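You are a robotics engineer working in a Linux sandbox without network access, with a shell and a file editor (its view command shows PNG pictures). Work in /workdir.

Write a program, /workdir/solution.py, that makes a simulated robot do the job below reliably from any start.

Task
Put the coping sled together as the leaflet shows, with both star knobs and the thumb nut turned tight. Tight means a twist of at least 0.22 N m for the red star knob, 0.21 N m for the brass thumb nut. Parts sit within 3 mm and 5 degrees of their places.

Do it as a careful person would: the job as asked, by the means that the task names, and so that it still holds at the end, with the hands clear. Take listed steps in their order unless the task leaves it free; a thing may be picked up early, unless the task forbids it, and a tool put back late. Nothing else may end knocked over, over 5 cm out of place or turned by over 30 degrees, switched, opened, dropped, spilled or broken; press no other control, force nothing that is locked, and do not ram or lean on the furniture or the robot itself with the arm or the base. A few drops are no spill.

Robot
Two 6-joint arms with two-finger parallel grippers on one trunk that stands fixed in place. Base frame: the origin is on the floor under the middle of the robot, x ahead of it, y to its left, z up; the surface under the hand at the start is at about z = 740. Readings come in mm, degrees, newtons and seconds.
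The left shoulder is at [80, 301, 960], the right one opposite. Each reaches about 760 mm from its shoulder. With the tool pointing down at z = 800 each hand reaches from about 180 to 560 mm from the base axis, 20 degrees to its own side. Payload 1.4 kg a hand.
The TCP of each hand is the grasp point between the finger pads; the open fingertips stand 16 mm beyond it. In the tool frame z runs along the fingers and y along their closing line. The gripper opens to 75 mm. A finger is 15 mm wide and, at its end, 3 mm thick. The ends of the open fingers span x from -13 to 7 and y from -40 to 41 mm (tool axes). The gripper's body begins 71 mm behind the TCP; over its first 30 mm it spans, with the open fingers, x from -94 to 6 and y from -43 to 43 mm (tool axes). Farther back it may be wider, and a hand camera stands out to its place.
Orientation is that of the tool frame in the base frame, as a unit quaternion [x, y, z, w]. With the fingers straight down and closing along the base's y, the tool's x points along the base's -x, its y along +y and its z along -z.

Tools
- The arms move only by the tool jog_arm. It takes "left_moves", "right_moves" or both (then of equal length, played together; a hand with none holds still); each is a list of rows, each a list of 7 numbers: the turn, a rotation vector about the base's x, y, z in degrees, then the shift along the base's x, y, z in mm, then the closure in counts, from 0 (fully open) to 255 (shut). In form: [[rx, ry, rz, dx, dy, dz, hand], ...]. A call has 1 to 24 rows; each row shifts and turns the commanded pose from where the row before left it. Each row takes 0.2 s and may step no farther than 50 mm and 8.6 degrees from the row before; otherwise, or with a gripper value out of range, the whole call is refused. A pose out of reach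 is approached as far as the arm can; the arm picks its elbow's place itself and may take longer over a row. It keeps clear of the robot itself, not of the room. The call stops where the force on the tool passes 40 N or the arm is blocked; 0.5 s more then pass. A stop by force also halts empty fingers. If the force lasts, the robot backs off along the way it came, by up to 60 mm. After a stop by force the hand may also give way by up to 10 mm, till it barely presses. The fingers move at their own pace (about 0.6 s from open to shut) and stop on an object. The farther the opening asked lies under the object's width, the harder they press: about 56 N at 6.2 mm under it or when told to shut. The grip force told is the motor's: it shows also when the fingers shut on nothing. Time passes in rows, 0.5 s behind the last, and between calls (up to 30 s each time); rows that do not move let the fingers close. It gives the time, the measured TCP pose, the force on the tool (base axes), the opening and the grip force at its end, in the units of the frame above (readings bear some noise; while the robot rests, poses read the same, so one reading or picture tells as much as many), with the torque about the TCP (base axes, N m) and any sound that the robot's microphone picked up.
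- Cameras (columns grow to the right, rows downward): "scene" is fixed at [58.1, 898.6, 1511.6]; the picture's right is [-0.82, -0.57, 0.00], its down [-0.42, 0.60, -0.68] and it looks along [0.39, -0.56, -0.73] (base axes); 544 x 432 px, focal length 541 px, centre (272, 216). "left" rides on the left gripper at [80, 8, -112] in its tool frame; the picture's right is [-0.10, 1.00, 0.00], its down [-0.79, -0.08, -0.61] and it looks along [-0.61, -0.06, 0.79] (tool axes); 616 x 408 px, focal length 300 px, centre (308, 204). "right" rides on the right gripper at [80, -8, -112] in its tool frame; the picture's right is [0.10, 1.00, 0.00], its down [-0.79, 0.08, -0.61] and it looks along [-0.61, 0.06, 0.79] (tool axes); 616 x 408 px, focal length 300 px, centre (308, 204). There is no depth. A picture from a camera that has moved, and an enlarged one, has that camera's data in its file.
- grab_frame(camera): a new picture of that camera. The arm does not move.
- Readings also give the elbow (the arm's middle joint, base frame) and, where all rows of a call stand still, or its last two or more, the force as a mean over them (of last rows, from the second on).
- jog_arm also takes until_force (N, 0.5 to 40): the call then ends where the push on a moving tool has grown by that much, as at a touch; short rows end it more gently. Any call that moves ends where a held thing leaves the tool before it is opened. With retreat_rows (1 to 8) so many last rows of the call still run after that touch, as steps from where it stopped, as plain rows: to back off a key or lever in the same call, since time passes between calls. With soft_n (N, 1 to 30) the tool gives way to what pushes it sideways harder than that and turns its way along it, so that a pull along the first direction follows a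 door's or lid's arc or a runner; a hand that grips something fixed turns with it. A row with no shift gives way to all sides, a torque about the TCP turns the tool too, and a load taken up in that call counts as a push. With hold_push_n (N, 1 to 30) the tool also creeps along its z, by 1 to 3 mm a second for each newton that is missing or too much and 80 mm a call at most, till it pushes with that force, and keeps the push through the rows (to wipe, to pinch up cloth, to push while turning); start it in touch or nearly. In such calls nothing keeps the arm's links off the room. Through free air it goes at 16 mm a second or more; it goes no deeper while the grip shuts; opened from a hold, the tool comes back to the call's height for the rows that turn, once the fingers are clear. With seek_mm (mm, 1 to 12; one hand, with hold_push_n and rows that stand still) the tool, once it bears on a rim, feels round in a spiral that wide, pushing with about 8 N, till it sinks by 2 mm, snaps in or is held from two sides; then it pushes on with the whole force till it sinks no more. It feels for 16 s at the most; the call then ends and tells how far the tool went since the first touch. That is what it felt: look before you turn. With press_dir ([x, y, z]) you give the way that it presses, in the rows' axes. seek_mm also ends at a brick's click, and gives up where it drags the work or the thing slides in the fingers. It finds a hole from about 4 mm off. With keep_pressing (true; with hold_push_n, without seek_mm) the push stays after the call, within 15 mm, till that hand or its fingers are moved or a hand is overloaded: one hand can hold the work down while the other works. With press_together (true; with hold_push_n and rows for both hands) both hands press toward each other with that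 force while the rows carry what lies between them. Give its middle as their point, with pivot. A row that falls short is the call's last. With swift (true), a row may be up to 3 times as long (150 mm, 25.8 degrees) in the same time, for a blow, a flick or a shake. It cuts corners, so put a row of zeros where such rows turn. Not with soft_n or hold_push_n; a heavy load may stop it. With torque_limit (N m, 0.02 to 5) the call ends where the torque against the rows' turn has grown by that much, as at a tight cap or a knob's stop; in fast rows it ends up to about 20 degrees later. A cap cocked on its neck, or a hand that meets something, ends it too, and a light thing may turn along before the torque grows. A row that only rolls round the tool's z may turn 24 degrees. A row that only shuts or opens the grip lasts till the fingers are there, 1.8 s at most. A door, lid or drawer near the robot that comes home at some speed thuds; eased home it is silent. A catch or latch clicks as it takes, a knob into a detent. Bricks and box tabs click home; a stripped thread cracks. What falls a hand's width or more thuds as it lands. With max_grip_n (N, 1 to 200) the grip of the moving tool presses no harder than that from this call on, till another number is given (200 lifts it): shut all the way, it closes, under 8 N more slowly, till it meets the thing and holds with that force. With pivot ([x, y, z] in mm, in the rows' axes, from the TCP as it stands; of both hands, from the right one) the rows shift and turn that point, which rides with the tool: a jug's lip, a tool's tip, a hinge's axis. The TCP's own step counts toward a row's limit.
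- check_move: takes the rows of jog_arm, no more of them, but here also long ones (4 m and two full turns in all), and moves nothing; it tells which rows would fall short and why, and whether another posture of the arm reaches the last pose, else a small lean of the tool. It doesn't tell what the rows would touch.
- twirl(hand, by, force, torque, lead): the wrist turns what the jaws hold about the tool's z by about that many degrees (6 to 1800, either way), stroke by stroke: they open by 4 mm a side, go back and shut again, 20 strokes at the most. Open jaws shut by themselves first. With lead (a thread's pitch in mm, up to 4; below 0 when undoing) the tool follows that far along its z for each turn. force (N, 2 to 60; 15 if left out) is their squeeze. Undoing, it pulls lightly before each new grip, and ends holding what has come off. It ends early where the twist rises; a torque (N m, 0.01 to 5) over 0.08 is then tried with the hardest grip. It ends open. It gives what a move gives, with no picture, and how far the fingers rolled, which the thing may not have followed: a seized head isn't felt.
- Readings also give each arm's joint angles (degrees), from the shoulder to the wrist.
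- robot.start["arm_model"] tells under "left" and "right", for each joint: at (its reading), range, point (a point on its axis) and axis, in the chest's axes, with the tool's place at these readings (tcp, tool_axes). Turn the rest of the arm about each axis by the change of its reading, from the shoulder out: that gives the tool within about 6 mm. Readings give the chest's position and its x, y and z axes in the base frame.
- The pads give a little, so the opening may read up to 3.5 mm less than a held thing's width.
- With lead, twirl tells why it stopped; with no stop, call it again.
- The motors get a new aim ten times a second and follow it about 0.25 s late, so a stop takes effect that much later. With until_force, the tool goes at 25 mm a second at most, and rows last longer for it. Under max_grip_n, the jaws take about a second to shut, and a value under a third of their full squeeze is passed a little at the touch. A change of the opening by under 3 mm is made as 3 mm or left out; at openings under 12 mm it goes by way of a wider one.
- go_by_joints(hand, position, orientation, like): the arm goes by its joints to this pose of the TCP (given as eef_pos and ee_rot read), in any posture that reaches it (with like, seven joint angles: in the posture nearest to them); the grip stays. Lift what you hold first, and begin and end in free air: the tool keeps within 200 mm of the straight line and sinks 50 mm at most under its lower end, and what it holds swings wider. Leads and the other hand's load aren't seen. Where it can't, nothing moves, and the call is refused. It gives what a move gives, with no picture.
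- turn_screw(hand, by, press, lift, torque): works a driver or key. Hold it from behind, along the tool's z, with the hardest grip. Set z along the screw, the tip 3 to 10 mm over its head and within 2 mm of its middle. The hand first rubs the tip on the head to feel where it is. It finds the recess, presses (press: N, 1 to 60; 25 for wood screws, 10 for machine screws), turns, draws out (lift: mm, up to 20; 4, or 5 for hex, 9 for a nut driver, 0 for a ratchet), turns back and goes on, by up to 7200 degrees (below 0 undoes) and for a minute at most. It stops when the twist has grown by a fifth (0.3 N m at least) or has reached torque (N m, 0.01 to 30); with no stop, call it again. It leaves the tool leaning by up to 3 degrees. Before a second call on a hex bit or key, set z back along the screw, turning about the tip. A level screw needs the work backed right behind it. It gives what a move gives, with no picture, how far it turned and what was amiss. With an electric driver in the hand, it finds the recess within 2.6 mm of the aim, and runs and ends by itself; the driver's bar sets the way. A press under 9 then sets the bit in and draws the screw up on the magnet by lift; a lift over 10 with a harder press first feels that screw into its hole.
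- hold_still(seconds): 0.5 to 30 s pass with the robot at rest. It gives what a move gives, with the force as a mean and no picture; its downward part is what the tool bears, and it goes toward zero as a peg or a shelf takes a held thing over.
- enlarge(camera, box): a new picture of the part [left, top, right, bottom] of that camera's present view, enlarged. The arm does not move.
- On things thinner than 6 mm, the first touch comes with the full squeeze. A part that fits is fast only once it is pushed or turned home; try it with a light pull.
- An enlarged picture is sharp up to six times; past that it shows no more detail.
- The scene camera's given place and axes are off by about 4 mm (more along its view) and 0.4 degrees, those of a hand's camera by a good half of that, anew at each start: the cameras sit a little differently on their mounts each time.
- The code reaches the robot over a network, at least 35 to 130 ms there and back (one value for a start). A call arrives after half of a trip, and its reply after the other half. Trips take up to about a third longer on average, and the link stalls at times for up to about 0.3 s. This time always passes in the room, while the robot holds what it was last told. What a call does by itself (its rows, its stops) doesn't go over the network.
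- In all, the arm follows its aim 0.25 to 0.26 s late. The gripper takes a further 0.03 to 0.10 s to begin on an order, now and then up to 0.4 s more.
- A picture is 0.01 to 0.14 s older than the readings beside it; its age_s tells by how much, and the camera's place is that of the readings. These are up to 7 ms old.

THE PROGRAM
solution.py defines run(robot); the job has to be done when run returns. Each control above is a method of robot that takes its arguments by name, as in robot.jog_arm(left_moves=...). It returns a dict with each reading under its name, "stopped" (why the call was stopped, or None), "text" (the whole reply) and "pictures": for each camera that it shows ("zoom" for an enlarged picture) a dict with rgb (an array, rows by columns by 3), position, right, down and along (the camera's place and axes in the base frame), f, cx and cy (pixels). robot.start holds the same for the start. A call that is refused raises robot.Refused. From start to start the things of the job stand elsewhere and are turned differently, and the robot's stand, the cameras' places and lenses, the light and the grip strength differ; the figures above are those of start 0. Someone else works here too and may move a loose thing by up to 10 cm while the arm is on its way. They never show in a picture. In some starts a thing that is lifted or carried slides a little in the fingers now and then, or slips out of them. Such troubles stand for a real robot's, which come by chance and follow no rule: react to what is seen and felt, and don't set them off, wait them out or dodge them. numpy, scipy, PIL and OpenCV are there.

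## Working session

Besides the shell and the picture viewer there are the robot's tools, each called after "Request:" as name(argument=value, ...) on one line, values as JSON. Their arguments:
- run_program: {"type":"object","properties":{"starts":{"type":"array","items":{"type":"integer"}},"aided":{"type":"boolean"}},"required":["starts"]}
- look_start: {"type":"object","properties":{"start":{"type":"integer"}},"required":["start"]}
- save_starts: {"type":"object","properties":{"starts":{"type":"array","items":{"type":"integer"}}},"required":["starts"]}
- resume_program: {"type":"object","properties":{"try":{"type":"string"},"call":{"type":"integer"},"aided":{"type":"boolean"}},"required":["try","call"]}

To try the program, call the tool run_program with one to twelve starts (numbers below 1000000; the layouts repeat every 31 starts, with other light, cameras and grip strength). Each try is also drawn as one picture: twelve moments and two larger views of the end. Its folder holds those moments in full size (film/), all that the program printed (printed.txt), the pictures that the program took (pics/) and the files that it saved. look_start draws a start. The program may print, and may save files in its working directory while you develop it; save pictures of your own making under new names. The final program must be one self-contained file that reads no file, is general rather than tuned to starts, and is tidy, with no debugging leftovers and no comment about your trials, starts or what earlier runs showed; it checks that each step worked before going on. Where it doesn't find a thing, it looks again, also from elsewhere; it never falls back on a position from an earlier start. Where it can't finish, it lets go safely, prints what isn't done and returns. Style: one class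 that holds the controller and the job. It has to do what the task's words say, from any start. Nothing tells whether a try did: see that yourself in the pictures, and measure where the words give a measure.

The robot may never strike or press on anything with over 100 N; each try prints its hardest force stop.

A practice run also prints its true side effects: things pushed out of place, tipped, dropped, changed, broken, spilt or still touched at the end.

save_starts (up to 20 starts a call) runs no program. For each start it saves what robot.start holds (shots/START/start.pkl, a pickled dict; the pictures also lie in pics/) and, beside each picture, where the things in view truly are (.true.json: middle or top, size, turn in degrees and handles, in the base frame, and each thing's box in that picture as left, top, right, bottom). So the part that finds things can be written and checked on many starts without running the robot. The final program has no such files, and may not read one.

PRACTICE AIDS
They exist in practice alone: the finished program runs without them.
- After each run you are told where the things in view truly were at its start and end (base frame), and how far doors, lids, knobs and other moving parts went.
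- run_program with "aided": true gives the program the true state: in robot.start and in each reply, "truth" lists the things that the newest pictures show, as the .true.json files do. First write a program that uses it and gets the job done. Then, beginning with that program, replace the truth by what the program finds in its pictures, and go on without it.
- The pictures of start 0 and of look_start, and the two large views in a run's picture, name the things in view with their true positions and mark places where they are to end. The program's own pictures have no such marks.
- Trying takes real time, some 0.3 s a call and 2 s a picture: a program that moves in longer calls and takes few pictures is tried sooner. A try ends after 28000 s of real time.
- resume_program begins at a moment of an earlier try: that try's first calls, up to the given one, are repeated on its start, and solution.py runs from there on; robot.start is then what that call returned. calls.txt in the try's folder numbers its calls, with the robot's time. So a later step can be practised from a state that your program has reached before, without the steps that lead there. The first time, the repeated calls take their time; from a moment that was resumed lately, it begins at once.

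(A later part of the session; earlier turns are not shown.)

```bash
cd /workdir && cat src/o_plan.py src/q_grasp.py src/u_job.py src/t_arrange.py
```

```text
    # ------------------------------------------------------------ room to move

    def furniture(self):
        return np.vstack([apply(pose, points) for pose, points in self.fixtures.values()])

    def obstacles(self, but=(), fixed=True):
        """Points on everything that stands on the table, or on the parts alone."""
        clouds = [apply(self.base_pose(), BASE_SKIN)] * (self.base and fixed) + [self.furniture()] * fixed
        clouds += [apply(self.place_of(part), part.kind.skin) for part in self.parts
                   if part.pose is not None and part not in but]
        return np.vstack(clouds + [np.zeros((0, 3))])

    def clearance(self, arm, angles, opening, points, load=()):
        """How far the arm, and a load given as solids in the tool's frame, stay from some points."""
        frames = joint_frames(self.root(arm), angles)
        local = apply(inv(frames[-1]), points)
        room = distance(local[(np.abs(local - (0, 0, -70)) < 190).all(1)], [*hand_solids(opening), *WRIST, *load])
        tall = points[points[:, 2] > TABLE + 60]
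        for a, b in ((frames[2][:3, 3], frames[3][:3, 3]), (frames[3][:3, 3], frames[4][:3, 3])):
            share = np.clip((tall - a) @ (b - a) / ((b - a) @ (b - a)), 0, 1)
            room = min(room, norm(tall - a - np.outer(share, b - a), axis=1).min(initial=200) - 55)
        lowest = min(apply(frames[-1], body.points)[:, 2].min() for body in HOUSING + WRIST)
        return min(room, lowest - TABLE)

    def load_of(self, arm):
        return moved(arm.held.kind.shape.solids, arm.mount @ arm.held.in_camera) if arm.held else []

    def upright(self, arm, angles, rise):
        """Joint angles along a straight rise of the tool, as far as the arm can follow it."""
        pose, path = forward(self.root(arm), angles), [angles]
        for dz in np.linspace(0, rise, int(rise / 12) + 2)[1:] if rise > 0 else ():
            q = inverse(self.root(arm), shift(0, 0, dz) @ pose)
            if q is None or self.room_in_joints(arm, q) < -2:
                break
            path.append(q)
        return path

    def route(self, arm, goal):
        """The lowest way to some joint angles, up, across and down, that keeps clear of everything.

        Where the tool cannot rise straight up far enough, the shoulder lifts it on the way across.
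        """
        here, points, load = self.angles(arm), self.obstacles(), self.load_of(arm)
        heights = [forward(self.root(arm), q)[2, 3] for q in (here, goal)]
        levels = [0, *(level for level in TABLE + np.arange(70, 271, 25) if level > min(heights))]
        best = (-np.inf, None)
        for level, lift in [*product(levels, [0]), *product([TABLE + 170], (8, 16, 24, 32))]:
            up, down = (self.upright(arm, q, level - z) for q, z in zip((here, goal), heights))
            bends = np.linspace(up[-1], down[-1], 6)[[1, 4]] - (0, lift, 0, 0, 0, 0)
            across = [up[-1], *(bends.clip(JOINT_LOW, JOINT_HIGH) if lift else ()), down[-1]]
            room = ROOM
            for q in subdivided(across, 2.5):
                lowest = min(apply(forward(self.root(arm), q), body.points)[:, 2].min() for body in FINGERS[1] + load)
                room = min(room, lowest - TABLE, self.clearance(arm, q, arm.width, points, load))
                if room <= best[0]:
                    break
            if room > best[0] + 0.5:
                best = room, up[1:] + across[1:-1] + down[::-1]
            if room >= ROOM:
                break
        return best[1] if best[0] > 4 else None

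    def travel(self, arm, goal):
        """Goes to some joint angles, if there are any, once the other arm is out of the way."""
        if goal is None:
            return False
        for other in self.arms.values():
            if other is not arm and not other.parked:
                self.park(other)
        arm.parked = False
        return self.follow(arm, goal)

    def follow(self, arm, goal):
        for _ in range(3):
            path = self.route(arm, goal)
            if path is not None and self.drive(arm, path):
                return True
            self.rise(arm, 30)
        return False

    def rise(self, arm, height, pace=0.5):
        path = self.upright(arm, self.angles(arm), height)
        return len(path) > 1 and self.drive(arm, path[1:], pace, free=False)

    def park(self, arm):
        side = SIDE[arm.name]
        arm.parked = self.follow(arm, inverse(self.root(arm), tool_pose([250, side * 480, 980], side * 40)))

    # ------------------------------------------------------------ choosing grasps

    def effort(self, arm, pose, start, opening, points, bound=np.inf):
        """How awkward it is to come straight to a tool pose from a start; infinite if that is over a bound."""
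        path, joints, room = [], np.inf, np.inf
        for step in np.linspace(0, start[:3, 3] - pose[:3, 3], 4):
            path.append(self.solve(arm, shift(step) @ pose))
            joints = min(joints, 0 if path[-1] is None else self.room_in_joints(arm, path[-1]))
            if joints < 3 or 25 / joints > bound:
                return np.inf
        for angles in path:
            room = min(room, self.clearance(arm, angles, opening, points))
            if room < 2 or 25 / joints + 15 / room > bound:
                return np.inf
        return 25 / joints + 15 / room + sum(5 for failed in self.failed if norm(gap(failed, pose) / FAILED_NEAR) < 1)

    def options(self, kind, pose, points, rise=None, skews=(0,)):
        """For each arm and each way to hold a part at a pose: the least cost, and the heading and skew that have it.

        With a rise the pose is a seat, to which the part comes straight down from that height.
        """
        points = points[(points[:, 2] > pose[2, 3] + 1) & (norm(points[:, :2] - pose[:2, 3], axis=1) < 420)]
        with_own = np.vstack([points, apply(pose, kind.skin)])
        step = 180 if kind.period > 100 else 36 if kind is KNOB and not rise else 15
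        tilts = TILTS if rise else {**TILTS, **STRETCHES}
        best = {}
        for (arm, span), tilt in product(zip(self.arms.values(), self.spans(pose[:3, 3])), tilts):
            if span > 790 or tips_at(kind, tilt) > max(kind.height - 5.5, kind.tips):
                continue
            for skew, heading in product(skews, np.arange(0, 360, step) + 90 * (kind is KNOB)):
                key = arm.name, tilt, heading * (kind.period == 360)
                cost = tilts[tilt] + (strain(span) if rise else 2 * (skew != 0) + abs(skew) / 10)
                bound, tool = best.get(key, (32,))[0], pose @ swung(kind, heading, skew) @ grasp_on(kind, heading, tilt)
                start = shift(0, 0, rise) @ tool if rise else hover_over(kind, tool)
                if cost < bound and (not skew or distance(points, moved(kind.shape.solids, pose @ swung(kind, heading, skew))) > 0):
                    cost += self.effort(arm, tool, start, opening_for(kind, skew), with_own if skew else points, bound - cost)
                    if cost < bound:
                        best[key] = cost, heading, skew
        return best

    def pick_options(self, part, points):
        skews = (0, 15, -15, 30, -30, 42, -42) if part.kind.period > 100 else (0, 12, -12) if part.kind is KNOB else (0,)
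        return self.options(part.kind, part.pose, points, skews=skews)

    def seat_options(self, kind, seat, points, base):
        return self.options(kind, base @ seat, points, entries(seat)[0] + 25)

    def spots(self, kind, points, wish):
        """Free places on the table for a part, in the order of a function of the place."""
        cells, near, found = GRID[::4, ::4].reshape(-1, 3), cKDTree(points[:, :2]), []
        for cell in cells[np.argsort(wish(cells))[:900]]:
            if all(norm(cell - pose[:3, 3]) > 45 for pose in found):
                for yaw in range(0, kind.period, 45) if kind.period > 100 else [0]:
                    outline = apply(on_table(*cell[:2], yaw), kind.skin[::5])
                    if self.inside_table(outline) > 20 and near.query(outline[:, :2])[0].min() > 24:
                        found.append(on_table(*cell[:2], yaw))
                        yield found[-1]

    def spans(self, points):
        """How far some points are from the left and from the right shoulder."""
        return np.array([norm(points[..., :2] - arm.root[:2, 3], axis=-1) for arm in self.arms.values()])

    def relay(self, part, place, starts, ends=None, avoid=(), without=()):
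        """The cheapest carry from a place to a spot on the table, clear of some points, counting the next carry too."""
        points = self.obstacles([part, *without])
        hands = [list(SIDE).index(min(options, key=options.get)[0]) for options in (starts, ends) if options]
        taken = np.vstack([points, apply(self.base_pose(), footprint(145, 95)), *avoid])
        best = cheapest([])

        def wish(cells):
            return np.abs(self.spans(cells)[hands] - 400).max(0) + 0.15 * norm(cells - place[:3, 3], axis=1)

        for count, spot in enumerate(self.spots(part.kind, taken, wish) if starts and ends != {} else ()):
            if count >= (12 if best.cost < 20 else 40 if best.cost < np.inf else 120):
                break
            there = self.options(part.kind, spot, points)
            way = link(starts, there, part, spot)
            way.cost += RELAY_COST * (1 + part.moves) + link(there, there if ends is None else ends, part, spot).cost
            best = cheapest([best, way])
        return best

    def plan(self, part, seat, without=()):
        """The next carry that brings a part to its seat: straight there, or to a spot where it is taken anew."""
        points = self.obstacles([part, *without])
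        starts, ends = self.pick_options(part, points), self.seat_options(part.kind, seat, points, self.base_pose())
        best = link(starts, ends, part, self.base_pose() @ seat)
        best.seated = True
        if best.cost > RELAY_COST + 5:
            best = cheapest([best, self.relay(part, part.pose, starts, ends, without=without)])
        return best

    def plan_aside(self, part, avoid=()):
        """The carry that takes a part out of the way."""
        starts = self.pick_options(part, self.obstacles([part]))
        return self.relay(part, part.pose, starts, avoid=[apply(part.pose, footprint(30, 30)), *avoid])

    def loose(self, kinds=KINDS):
        return [part for part in self.parts if part.pose is not None and not part.mounted and part.kind in kinds]

    def choose(self, kind, seat):
        """The best carry toward filling a seat; it may be one that clears a neighbour away first."""
        best = cheapest(self.plan(part, seat) for part in self.loose([kind]))
        for part in self.loose([kind]):
            places = part.pose, self.base_pose() @ seat
            others = sorted((other for other in self.loose() if other is not part),
                            key=lambda other: min(apart(other.pose, place) for place in places))
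            for count in range(1, min(len(others), 5) + 1):
                if best.cost < 12 + 4 * count:
                    break
                then = self.plan(part, seat, others[:count])
                if then.cost + 8 * count < best.cost:
                    needed = [apply(place, footprint(110, 110)) for place in (*places, then.target)]
                    way = self.plan_aside(others[count - 1], needed)
                    way.cost = then.cost + way.cost * count
                    best = cheapest([best, way])
                    break
        return best if best.cost < np.inf else None

    # ------------------------------------------------------------ the job

    def look_round(self, stations):
        """Finds the base, the table and the parts; tells whether the base and every part were seen."""
        views = self.survey(stations)
        if self.base:
            for view in views:
                self.fit_base([view])
        else:
            for arm in self.arms.values():
                arm.wood = wood_colour([arm.lens] + [view for view in views if view.arm is arm])
            views = [self.develop(view) for view in views]
            self.base = self.find_base(views)
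            if not self.base:
                return False
            self.map_table(views)
        self.find_parts(views)
        self.find_board()
        return all(part.pose is not None for part in self.parts)

    def carry(self, way, seat=None):
        """Takes a part to a spot on the table or onto its seat; the hand is empty afterwards, however it went."""
        arm, part, done = self.arms[way.hand], way.part, False
        try:
            if self.take(way):
                way.tool = way.target @ grasp_on(part.kind, way.heading, way.tilt)
                done = self.thread_on(arm, seat) if way.seated else self.set_down(arm, way.target)
            part.moves += done
            if not done:
                self.failed.append(way.tool)
            if done and way.seated:
                self.let_go(arm, 30 if part.kind in THREADED else entries(seat)[0] + 20)
            elif arm.held:
                self.put_by(arm, way)
        except InterruptedError:
            self.let_go(arm)
            done = way.seated and apart(part.pose, self.base_pose() @ seat) < 10
            if not done:
                part.pose[2, 3] = TABLE
                self.search(part)
        return done

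    def mount(self, kind, seat):
        """One step of the leaflet; tells whether it is done."""
        surveys = 0
        for _ in range(16):
            way = self.choose(kind, seat)
            if way is None:
                if surveys == 2:
                    break
                self.look_round(STATIONS + MORE_STATIONS)
                surveys += 1
                continue
            part, place = way.part, nearest_twin(kind, seat, inv(self.base_pose()) @ way.target, seated=True)
            if self.carry(way, place) and way.seated:
                tight = kind not in THREADED or self.screw_down(part, place)
                if self.check_seat(part, place):
                    return tight or self.screw_down(part, place)
                if kind in THREADED and part.level:
                    return self.screw_down(part, place) and self.check_seat(part, place)
        return False

    def build(self):
        for arm in self.arms.values():
            self.take_over(arm)
        if not self.look_round(STATIONS):
            self.look_round(STATIONS + MORE_STATIONS)
        if not self.base:
            return
        self.arrange()
        for kind, seat in STEPS:
            if not self.mount(kind, seat):
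                print("Not done:", kind.name)
                return
        for arm in self.arms.values():
            self.park(arm)

    # ------------------------------------------------------------ bringing the base within reach

    def base_cost(self, base):
        """How awkward the seats of the long parts are with the base at a pose."""
        points, cost = np.vstack([self.furniture(), apply(base, BASE_SKIN)]), 0.0
        for kind, seat in STEPS:
            cost += least(self.seat_options(kind, seat, points, base)) if kind.span else 0
            points = np.vstack([points, apply(base @ seat, kind.skin)])
        return cost

    def plan_slide(self):
        """The best place for the base, the lane that leads there and the parts that lie in that lane."""
        here, furniture, slides = self.base_pose(), self.furniture(), []
        prices = {part: 5 + least(self.pick_options(part, self.obstacles([part]))) for part in self.loose()}
        corners = footprint(125, 75)[[0, 14, -15, -1]]
        for dx, dy, yaw in product(range(-180, 41, 20), range(-140, 141, 20), (0, 12, -12, 24, -24)):
            goal, length = shift(dx, dy) @ here @ turn("z", yaw), np.hypot(dx, dy)
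            if length and (abs(yaw) > length / 3 or self.inside_table(apply(goal, corners)) < 15):
                continue
            lane = solid([apply(pose, corner) + (0, 0, z) for pose in (here, goal) for corner in corners for z in (-30, 60)])
            if not length and yaw or length and distance(furniture, [lane]) < 18:
                continue
            parts = [part for part in prices if length and distance(apply(part.pose, part.kind.skin), [lane]) < 14]
            cost = (4 * (length > 0) + length / 50 + abs(yaw) / 8 + sum(prices[part] for part in parts)
                    + 3 * strain(self.spans(apply(goal, list(STUDS.values()))).min(0)).sum())
            slides.append(Record(cost=cost, goal=goal, length=length, parts=parts))
        best = cheapest([])
        for slide in sorted(slides, key=lambda slide: slide.cost):
            if slide.cost + 5 < best.cost:
                slide.cost += self.base_cost(slide.goal)
                best = cheapest([best, slide])
        return best

    def slide_base(self, goal):
        """Draws the bare base to a pose by its middle stud."""
        stud, poses, ways = shift(*STUDS["B"][:2]), (self.base_pose(), goal), []
        others = np.vstack([self.furniture(), self.obstacles(fixed=False)])
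        skin = BASE_SKIN[(BASE_SKIN[:, 2] > 13) & (norm(BASE_SKIN[:, :2] - stud[:2, 3], axis=1) > 6)]
        for arm, tilt, heading in product(self.arms.values(), TILTS, range(0, 360, 15)):
            grasp = stud @ grasp_on(STUD, heading, tilt)
            ways.append(Record(arm=arm, grasp=grasp, cost=TILTS[tilt] + sum(
                self.effort(arm, pose @ grasp, shift(0, 0, HOVER) @ pose @ grasp, 30, np.vstack([others, apply(pose, skin)]), 12)
                for pose in poses)))
        way = cheapest(ways)
        if way.cost == np.inf:
            return False
        arm = way.arm
        arm.closure = closure_for(34)
        if not self.travel(arm, self.solve(arm, shift(0, 0, HOVER) @ poses[0] @ way.grasp)):
            return False
        for height in (15, 0):
            if self.measure_base([self.look(arm)]) is None or apart(self.base_pose(), poses[0]) > 25:
                self.rise(arm, HOVER)
                return self.search_base()
            self.move(arm, shift(0, 0, height) @ self.base_pose() @ way.grasp, hold=2)
        self.fingers(arm, 0)
        if abs(arm.width + 1.5 - STUD.width) < 4:
            hold, lead = inv(self.base_pose()) @ self.tool(arm), np.zeros(3)
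            for _ in range(4):
                self.move(arm, shift(lead) @ goal @ hold, 0.3, free=False)
                lag = gap(self.tool(arm), goal @ hold)[3:] * (1, 1, 0)
                lead = (lead + lag).clip(-35, 35)
                if norm(lag) < 8:
                    break
            self.take_over(arm)
            pose = self.tool(arm) @ inv(hold)
            self.state[:3] = *pose[:2, 3], yaw_of(pose)
        self.fingers(arm, 40)
        self.rise(arm, HOVER + 10)
        self.doubt_base(10, 8)
        return self.search_base()

    def arrange(self):
        """Brings the base within easy reach, and parts out from where the sled would hem them in."""
        for _ in range(10):
            slide = self.plan_slide()
            if not slide.length:
                break
            lane = [apply(between(self.base_pose(), slide.goal, share), footprint(145, 95)) for share in (0.5, 1)]
            way = cheapest(self.plan_aside(part, lane) for part in slide.parts)
            if way.cost < np.inf:
                self.carry(way)
            elif slide.parts or not self.slide_base(slide.goal):
                break
        for part in self.loose(KINDS[1:]):
            later, now = (least(self.pick_options(part, np.vstack([self.furniture(), apply(self.base_pose(), skin)])))
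                          for skin in (SLED_SKIN, BASE_SKIN))
            if later > now + 6 and (way := self.plan_aside(part)).cost < np.inf:
                self.carry(way)
```

```bash
cd /workdir && cat src/r_handle.py src/s_screw.py
```

```text
    # ------------------------------------------------------------ taking and leaving parts

    def move(self, arm, pose, pace=0.4, **options):
        """Takes the tool straight to a pose nearby."""
        here = self.tool(arm)
        path = [inverse(self.root(arm), between(here, pose, share))
                for share in np.linspace(0, 1, int(norm(gap(here, pose)[3:]) / 10) + 2)[1:]]
        near = all(q is not None and np.abs(q - arm.q).max() < 60 for q in path)
        return near and self.drive(arm, path, pace, **options)

    def levers(self, arm, point):
        """The tool's turn and the shift of a point that rides with it, for one degree of each joint."""
        rates = jacobian(self.root(arm), self.angles(arm))
        rates[3:] += np.cross(np.radians(rates[:3].T), point - self.tool(arm)[:3, 3]).T
        return rates

    def nudge(self, arm, rates, step):
        """Makes a small step, given in units of its tolerance, with the joints whose stick and slip harm it least."""
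        best = (np.inf, None)
        for chosen in product((0, 1), repeat=6):
            used = rates * chosen
            change = np.linalg.solve(used.T @ used + np.eye(6) * 0.02, used.T @ step)
            change *= np.abs(change) > 0.08
            cost = norm(rates @ change - step) ** 2 + norm(rates * 0.13 * (change != 0)) ** 2 + 99 * (not change.any())
            best = min(best, (cost, change), key=lambda choice: choice[0])
        return self.drive(arm, [self.angles(arm) + best[1]], hold=2)

    def close_up(self, arm, kind, in_camera, margin=8.0):
        return self.look(arm, apply(in_camera, kind.skin), margin)

    def notice(self, view):
        """Brings the places of the loose parts up to date with a view; gives the parts that it shows."""
        pairs = [(apart(part.pose, s.pose), part, s) for s in self.sightings(view) for part in self.loose([s.kind])]
        shown, used = [], []
        for moved_by, part, s in sorted(pairs, key=lambda pair: pair[0]):
            if moved_by < (135 if s.sure > 0.4 else 25) and part not in shown and s not in used:
                if distance(self.obstacles([part], fixed=False), moved(part.kind.shape.solids, s.pose)) > -2:
                    shown.append(part)
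                    used.append(s)
                    if s.sure > 0.3 and (moved_by < 10 or self.fit_loose(view, part, 3).share < 0.8):
                        part.pose = s.pose
        return shown

    def fit_loose(self, view, part, doubt):
        """Fits a part that lies within some mm of where it is thought to be."""
        kind, camera = part.kind, self.camera(view)
        ray = part.pose[:3, 3] - camera[:3, 3]
        resting = shift(ray * (TABLE + part.level - part.pose[2, 3]) / ray[2]) @ part.pose
        spread = np.diag([0.5, 0.5, doubt * 100 / kind.radius if kind.period else 0.5, doubt, doubt, 2]) ** 2
        return fit_lying(kind, view, inv(camera) @ resting, spread, self.blockers(view, [part]), doubt + 1)

    def measure_loose(self, arm, part, *doubts):
        """Looks closely at a loose part, allowing for one doubt after another; tells whether it is there."""
        for doubt in doubts:
            view = self.close_up(arm, part.kind, inv(self.tool(arm) @ arm.mount) @ part.pose, 6 + doubt)
            found = self.fit_loose(view, part, doubt)
            if found.share > 0.6 or found.share + found.ends > 1.2:
                part.pose, part.spread = levelled(self.camera(view) @ found.pose), found.spread
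                return True
        return False

    def measure_held(self, arm, closely=False):
        """Fits the part between the fingers, which may have slid; tells whether it is still there."""
        part, kind = arm.held, arm.held.kind
        if abs(arm.width + 1.5 - kind.width) > 4:
            return False
        to_part = np.kron(np.eye(2), (arm.mount @ part.in_camera)[:3, :3].T)
        spread = to_part @ np.diag([1, 3, 1.5, 2.5, 1.5, 2.5]) ** 2 @ to_part.T
        spread[2, 2] += 6 ** 2 * (kind is KNOB)
        best = Record(share=0.0)
        for slid in np.arange(0, kind.height - kind.tips, 8):
            expected = part.in_camera @ shift(0, 0, -slid)
            view = self.close_up(arm, kind, expected, 7)
            blockers = self.blockers(view, [part])
            found = fit_part(kind, view, expected, spread * (4 if slid else 1), blockers, 5)
            if found.share > best.share + 0.1:
                best, views = found, [view]
            if best.share > 0.75:
                break
        if best.share < 0.5:
            return False
        if closely and kind.period > 100:
            thirds = np.array_split(kind.skin[np.argsort(kind.skin[:, 0])], 3)
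            views = [self.look(arm, apply(best.pose, third), 2) for third in thirds]
        change = to_vector(inv(part.in_camera) @ best.pose)
        if norm(change[[3, 5]]) < 2.5 and norm(change[:2]) < 2:
            found = fit(kind.shape, kind.rim, views, part.in_camera, part.spread + spread * 0.01, blockers, 1.5, best.pose)
        else:
            found = fit(kind.shape, kind.rim, views, best.pose, spread, blockers, 1.5)
        part.in_camera, part.spread = found.pose, found.spread
        return True

    def held_pose(self, arm):
        return self.tool(arm) @ arm.mount @ arm.held.in_camera

    def tool_for(self, arm, pose):
        """The tool's pose that puts the held part at a pose."""
        return pose @ inv(arm.mount @ arm.held.in_camera)

    def take(self, way):
        """Picks a part up; False if it is not where it was, or does not come between the fingers."""
        arm, part, kind, planned = self.arms[way.hand], way.part, way.part.kind, way.part.pose
        swing, opening = swung(kind, way.heading, way.skew), opening_for(kind, way.skew)
        grasp = swing @ shift(0, 0, max(0.7 - tips_at(kind, way.tilt) - part.level, 0)) @ grasp_on(kind, way.heading, way.tilt)
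        arm.closure, way.tool = closure_for(opening + 4), planned @ grasp
        if not self.travel(arm, self.solve(arm, hover_over(kind, way.tool))):
            return False
        shown = self.notice(self.look(arm))
        if part in shown and apart(part.pose, planned) > 20:
            return False
        if not self.measure_loose(arm, part, 3 if part in shown else 8, 16):
            self.search(part)
            return False
        part.pose = nearest_twin(kind, part.pose, planned)
        if abs(yaw_of(inv(planned) @ part.pose)) > 20 or apart(part.pose, planned) > 25:
            return False
        if self.effort(arm, part.pose @ grasp, self.tool(arm), opening, self.around(part)) == np.inf:
            return False
        self.move(arm, shift(0, 0, 10) @ part.pose @ grasp, hold=2)
        if not self.measure_loose(arm, part, 2, 6):
            self.rise(arm, HOVER)
            self.search(part)
            return False
        part.pose = nearest_twin(kind, part.pose, planned)
        self.move(arm, part.pose @ grasp, hold=2)
        self.fingers(arm, 0)
        arm.held, part.in_camera = part, inv(self.tool(arm) @ arm.mount) @ part.pose @ swing
        part.spread = part.spread + np.diag([1, 0.3, 2, 1, 1.5, 0.5]) ** 2 * (9 if way.skew else 1)
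        if not self.measure_held(arm):
            self.let_go(arm)
            return False
        part.pose = None
        self.rise(arm, HOVER)
        return self.measure_held(arm, closely=True)

    def around(self, part):
        points = self.obstacles([part])
        return points[points[:, 2] > part.pose[2, 3] + 1]

    def let_go(self, arm, rise=HOVER):
        part = arm.held
        part.pose, part.level, arm.held = levelled(self.held_pose(arm)), 0.0, None
        self.fingers(arm, part.kind.width + 14)
        self.rise(arm, rise)

    def set_down(self, arm, pose):
        """Leaves the held part on the table."""
        if not self.travel(arm, self.solve(arm, shift(0, 0, 35) @ self.tool_for(arm, pose))):
            return False
        self.measure_held(arm)
        self.move(arm, shift(0, 0, 6) @ self.tool_for(arm, pose))
        self.move(arm, shift(0, 0, -1) @ self.tool_for(arm, pose), 0.15, free=False)
        part = arm.held
        self.let_go(arm)
        return self.measure_loose(arm, part, 4) or self.search(part)

    def put_by(self, arm, way):
        """Leaves the held part at any free spot, or else where it is."""
        key = way.hand, way.tilt, way.heading * (way.part.kind.period == 360)
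        for _ in range(3):
            spot = self.relay(way.part, self.held_pose(arm), {key: (0, way.heading, 0)})
            if spot.cost < np.inf and (self.set_down(arm, spot.target) or not arm.held):
                return
            self.failed += [self.tool_for(arm, spot.target)] if spot.cost < np.inf else []
        self.move(arm, shift(0, 0, TABLE - self.held_pose(arm)[2, 3]) @ self.tool(arm), 0.15, free=False, until_force=12)
        self.let_go(arm)

    # ------------------------------------------------------------ putting parts on the studs and pins

    def misfit(self, arm, goal):
        """Looks at the base; gives the held part's pose and the step to a goal given in the base's frame."""
        to_camera = inv(self.tool(arm) @ arm.mount) @ self.base_pose()
        tips = np.array([*STUDS.values(), *[(*p, PIN_TOP) for p in PINS]])
        tips = tips[norm(tips[:, :2] - goal[:2, 3], axis=1) < max(arm.held.kind.radius, 30)]
        views = [self.look(arm), self.look(arm, apply(to_camera, tips), 20)]
        base = self.measure_base(views)
        if base is None:
            return None, None
        here = self.held_pose(arm)
        step = gap(here, nearest_twin(arm.held.kind, base @ goal, here, seated=True))
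        return here, step

    def aim(self, arm, goal, wait):
        """Holds the part about wait mm over a goal, where the shoulder alone takes it down; gives that turn."""
        span = arm.held.kind.span
        tolerance = np.array([1.2, 1.2, 20 / max(span, 3), 0.4, 0.4, 2.5])
        for tries in range(12):
            here, step = self.misfit(arm, goal)
            if here is None:
                return None
            rates = self.levers(arm, here[:3, 3])
            arc = rates[:, 1] / rates[5, 1]
            rest = step - arc * step[5]
            miss = norm(rest[3:5]) + span * np.radians(abs(rest[2]))
            if miss > 0.6 + 0.07 * tries or norm(rest[:2]) > 2.5 or step[5] > -1.5:
                rates[:5] -= np.outer(arc[:5], rates[5])
                self.nudge(arm, rates / tolerance[:, None], np.r_[rest[:5], step[5] + wait] / tolerance)
            elif step[5] < -1.5 * wait:
                self.drive(arm, [self.angles(arm) + (0, (step[5] + wait - 1) / rates[5, 1], 0, 0, 0, 0)], hold=2)
            else:
                return step[5] / rates[5, 1]
        return None

    def height_over(self, arm, seat):
        return (inv(self.base_pose() @ seat) @ self.held_pose(arm))[2, 3]

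    def wiggle(self, arm, size=1.0):
        """Rocks the wrist while the hand presses down, which frees a part that has caught."""
        rest, swings = arm.command, np.diag([0, 0, 0, 4, 3, 4])[3:] * size
        self.play(arm, [rest + sign * swing for swing in swings for sign in (1, 1, -1, -1)] + [rest], hold=2)
        arm.way[3:] = 0

    def sink(self, arm, seat, height):
        """Moves the held part to a height over its seat, or presses toward it; gives the height that it has then."""
        pose = nearest_twin(arm.held.kind, self.base_pose() @ seat @ shift(0, 0, height), self.held_pose(arm), True)
        self.move(arm, self.tool_for(arm, pose), 0.25, free=False)
        return self.height_over(arm, seat)

    def lower(self, arm, seat):
        """Takes the held part down its studs and pins; tells whether it gets to its seat."""
        floor, height, stalls = max(-arm.held.kind.tips, 0), self.height_over(arm, seat), 0
        while stalls < 6:
            goal = max(height - 13, floor - 4)
            height = self.sink(arm, seat, goal)
            if goal < floor and height < floor + 4.5:
                return True
            if height > goal + 7:
                self.sink(arm, seat, height + 4)
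                self.sink(arm, seat, height - 4 - stalls)
                self.wiggle(arm, 1 + stalls / 4)
                height, stalls = self.height_over(arm, seat), stalls + 1
        return False

    def enter(self, arm, seat, tries):
        """Sets the held part on the tips of its studs or pins; tells whether they have found its holes."""
        part, entry = arm.held, shift(0, 0, entries(seat)[0]) @ seat
        angle = self.aim(arm, shift(0, 0, -0.7) @ entry, 4.5 if tries else 7)
        if angle is None:
            return False
        self.drive(arm, [self.angles(arm) + (0, angle + 0.3, 0, 0, 0, 0)], 0.15, hold=0, free=False)
        self.move(arm, shift(0, 0, -7 - self.height_over(arm, entry)) @ self.tool(arm), 0.15, free=False)
        depths = []
        for size in (0.7, 1.2, None):
            here, step = self.misfit(arm, entry)
            if here is None or norm(step[3:5]) > (5 if step[5] > 2.5 else 3.5):
                break
            if step[5] > 2.5:
                return True
            depths.append(step[5])
            if size:
                self.wiggle(arm, size)
        # A part that rests on a flat tip is at the tip's height, which tells how far from the camera it is.
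        if depths and (depths[0] < -0.5 or tries >= 2):
            ray = self.held_pose(arm)[:3, 3] - (self.tool(arm) @ arm.mount)[:3, 3]
            part.in_camera[:3, 3] *= 1 + np.clip(0.6 * depths[0] / ray[2], -0.02, 0.02)
        return False

    def thread_on(self, arm, seat):
        """Puts the held part over its studs and pins and takes it down to its seat, or to the start of its thread."""
        entry = shift(0, 0, entries(seat)[0]) @ seat
        for _ in range(2):
            start = self.tool_for(arm, self.base_pose() @ shift(0, 0, 22) @ entry)
            if not self.travel(arm, self.solve(arm, start)) or not self.measure_held(arm):
                return False
            here, step = self.misfit(arm, entry)
            if here is not None and norm(step[3:5]) < 20 or here is None and not self.search_base():
                break
        if here is None:
            return False
        self.move(arm, self.tool_for(arm, self.base_pose() @ shift(0, 0, 7) @ entry), hold=2)
        for tries in range(5):
            if self.enter(arm, seat, tries):
                if self.sink(arm, seat, 4) < 12 if arm.held.kind in THREADED else self.lower(arm, seat):
                    return True
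            for _ in range(8):
                if self.height_over(arm, entry) < 3:
                    self.sink(arm, seat, min(self.height_over(arm, seat) + 20, entries(seat)[0] + 8))
            if not self.measure_held(arm):
                break
        return False

    def inspect(self, arm, part, seat, heights=(0.0,), doubt=2.0):
        """Looks for a part on its stud at about one of some heights over its seat; gives its step from the seat, or None."""
        kind, part.pose = part.kind, self.base_pose() @ seat @ shift(0, 0, heights[0])
        points = np.vstack([kind.skin + (0, 0, height) for height in heights])
        views = [self.look(arm), self.look(arm, apply(inv(self.tool(arm) @ arm.mount) @ self.base_pose() @ seat, points), 12)]
        base = self.measure_base(views)
        seated = inv(self.camera(views[1])) @ (self.base_pose() if base is None else base) @ seat
        spread = np.diag([0.7, 0.7, 30 if kind is KNOB else 0.7, 0.7, 0.7, doubt]) ** 2
        blockers = self.blockers(views[1], [part])
        fits = [fit_part(kind, views[1], seated @ shift(0, 0, height) @ turn("z", yaw), spread, blockers, 2 + doubt)
                for height in heights for yaw in ((0, 24, -24) if kind is KNOB else (0,))]
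        found = max(fits, key=lambda found: found.share)
        miss = to_vector(inv(seated) @ found.pose)
        return miss if found.share > 0.5 and norm(miss[3:5]) < 2.5 and lean_of(inv(seated) @ found.pose) < 4 else None

    def review(self, part, seat):
        """Looks at a part's stud from other sides; gives the part's step from its seat, or None if it is not there."""
        part.pose = None
        for view in self.views_of(apply(self.base_pose() @ seat, (0, 0, 0)), 230):
            if self.measure_base([view], anywhere=True) is not None or self.search_base():
                arm = next(arm for arm in self.arms.values() if not arm.parked)
                miss = self.inspect(arm, part, seat, np.arange(0, entries(seat)[0], 6), 3)
                if miss is not None:
                    return miss
        return None

    def check_seat(self, part, seat):
        """Tells whether a part that was left on the base sits on its seat, and notes just how."""
        miss = self.inspect(next(arm for arm in self.arms.values() if not arm.parked), part, seat)
        if miss is None or abs(miss[5]) >= 3:
            miss = self.review(part, seat)
        part.mounted = miss is not None and abs(miss[5]) < 3
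        if part.mounted:
            part.seat = seat @ shift(*miss[3:5].clip(-0.7, 0.7)) @ turn("z", miss[2])
        elif miss is not None:
            part.pose = self.base_pose() @ seat @ from_vector(miss)
            part.level = part.pose[2, 3] - TABLE
        else:
            self.search(part)
        return part.mounted

    # ------------------------------------------------------------ screwing

    def hold_on(self, way, height, yaw):
        """The tool's pose on a threaded part at a height over its seat, with the hand at a yaw of the room."""
        return shift(apply(self.base_pose() @ way.seat, (0, 0, height))) @ grasp_on(way.kind, yaw, way.tilt)

    def plan_strokes(self, part, seat):
        """The arm, the tilt and the range of yaw that turn a part in the fewest strokes, or None."""
        points, ways = self.obstacles([part]), []
        points = points[points[:, 2] > TABLE + seat[2, 3] + 1]
        for arm, tilt in product(self.arms.values(), TILTS):
            way = Record(arm=arm, tilt=tilt, kind=part.kind, seat=seat)
            free = [self.effort(arm, self.hold_on(way, -2, yaw), self.hold_on(way, 20, yaw), part.kind.width + 18,
                                points, 6) < np.inf for yaw in range(0, 360, 6)]
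            for (run,) in ndimage.find_objects(ndimage.label(free * 2)[0]):
                sweep, middle = (run.stop - run.start - 1) * 6, (run.start + run.stop - 1) * 3
                if sweep >= 54:
                    ways.append(Record(**vars(way), cost=720 / (sweep - 18) + TILTS[tilt] + arm.parked,
                                       start=middle + sweep / 2, middle=middle, end=middle - sweep / 2))
        return min(ways, key=lambda way: way.cost, default=None)

    def hand_yaw(self, way):
        return way.middle + wrap(yaw_of(self.tool(way.arm) @ inv(self.hold_on(way, 0, way.middle))))

    def orbit(self, way, height, yaw, **options):
        """Takes the hand round a stud to a yaw, and to its hold on a part at a height."""
        arm, start = way.arm, self.hand_yaw(way)
        level = self.tool(arm)[2, 3] - self.hold_on(way, 0, start)[2, 3]
        poses = [self.hold_on(way, level + (height - level) * min(4 * share, 1), start + (yaw - start) * share)
                 for share in np.linspace(0, 1, int(abs(yaw - start) / 8) + 2)[1:]]
        path = [inverse(self.root(arm), pose) for pose in poses]
        return all(q is not None for q in path) and self.drive(arm, path, hold=2, **options)

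    def twist(self, way):
        """The likeliest torque about the stud, from how far the joints trail their commands beyond their friction."""
        arm = way.arm
        rates = self.levers(arm, apply(self.base_pose() @ way.seat, (0, 0, 10)))
        motion = np.linalg.solve(rates, (0, 0, -1, 0, 0, 0))
        sliding = np.sign(motion) * (np.abs(motion) > 0.08)
        torques = STIFFNESS * (arm.command - arm.q - self.trail(arm, arm.q, sliding))
        doubts = STIFFNESS * np.where(sliding, (0.3, 0.9, 0.7, 0.4, 0.4, 0.15), arm.friction[:, 1])
        loads = rates.T * np.r_[0.2, 0.2, 1, np.degrees([2.5, 2.5, 4]) / 1000]
        return -loads[:, 2] @ np.linalg.solve(loads @ loads.T + np.diag(doubts ** 2), torques)

    def stroke(self, way, height, yaw, press):
        """Turns a gripped part on from a yaw, in ever smaller steps near its seat; tells whether it got tight.

        Once the twist rises, the hand bears down on the part, so that the base does not turn along.
        """
        arm, twists, step = way.arm, [0.0], 5
        while yaw > way.end:
            step = min(step, yaw - way.end)
            yaw, height = yaw - step, height - step * PITCH / 360
            if not self.orbit(way, height - press, yaw, free=False, **({"torque_limit": 0.35} if step > 20 else {})):
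                yaw, step = min(self.hand_yaw(way), yaw + step - 1), 5
                continue
            twists.append(self.twist(way))
            if (twists[-1] > TIGHT and twists[-2] > 0.7 * TIGHT) or min(twists[-6:]) > 0.8 * TIGHT:
                return True
            rising = max(twists[-2:]) > 0.4 * TIGHT
            step = 4 if rising else np.clip(20 * height, 16, 72)
            down = -self.levers(arm, apply(self.base_pose() @ way.seat, (0, 0, 10)))[5]
            arm.preload = np.degrees(down) / 1000 / STIFFNESS * BEARING * (rising and height < 2.5)
        return False

    def screw_down(self, part, seat):
        """Turns a part that sits on its thread, stroke by stroke; tells whether it got tight."""
        way, height, turned, opening, yaw = None, 7.0, 0.0, part.kind.width + 18, self.state[2]
        while turned < 14 * 360:
            if way is None:
                way = self.plan_strokes(part, seat)
                if way is None:
                    return False
                way.arm.closure = closure_for(opening)
                if not self.travel(way.arm, self.solve(way.arm, self.hold_on(way, height + 13, way.middle))):
                    return False
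            miss = self.inspect(way.arm, part, seat, [height], 2 if turned else 4)
            if miss is None:
                self.rise(way.arm, 30)
                way, miss, turned = None, self.review(part, seat), turned + 360
                if miss is None:
                    return False
                height = miss[5]
                continue
            height, lobe = miss[5], yaw_of(self.base_pose() @ seat) + miss[2] + 90
            # The base turns along only under much more than the twist that is asked.
            tight, yaw = height < 2.5 and wrap(yaw - self.state[2]) > 4, self.state[2]
            if not tight:
                start = way.start - (way.start - lobe) % 36 * (part.kind is KNOB)
                self.orbit(way, height, start)
                self.fingers(way.arm, 0)
                tight = self.stroke(way, height, start, 1.5 if height < 6 else 3)
                if way.arm.preload.any():
                    way.arm.preload = np.zeros(6)
                    self.drive(way.arm, [self.angles(way.arm)], free=False)
                self.fingers(way.arm, opening)
                self.doubt_base(1.5, 2)
                turned += start - way.end
            if tight:
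                self.rise(way.arm, 30)
                if self.measure_base([self.look(way.arm)], anywhere=True) is None:
                    self.search_base()
                return True
        return False
```

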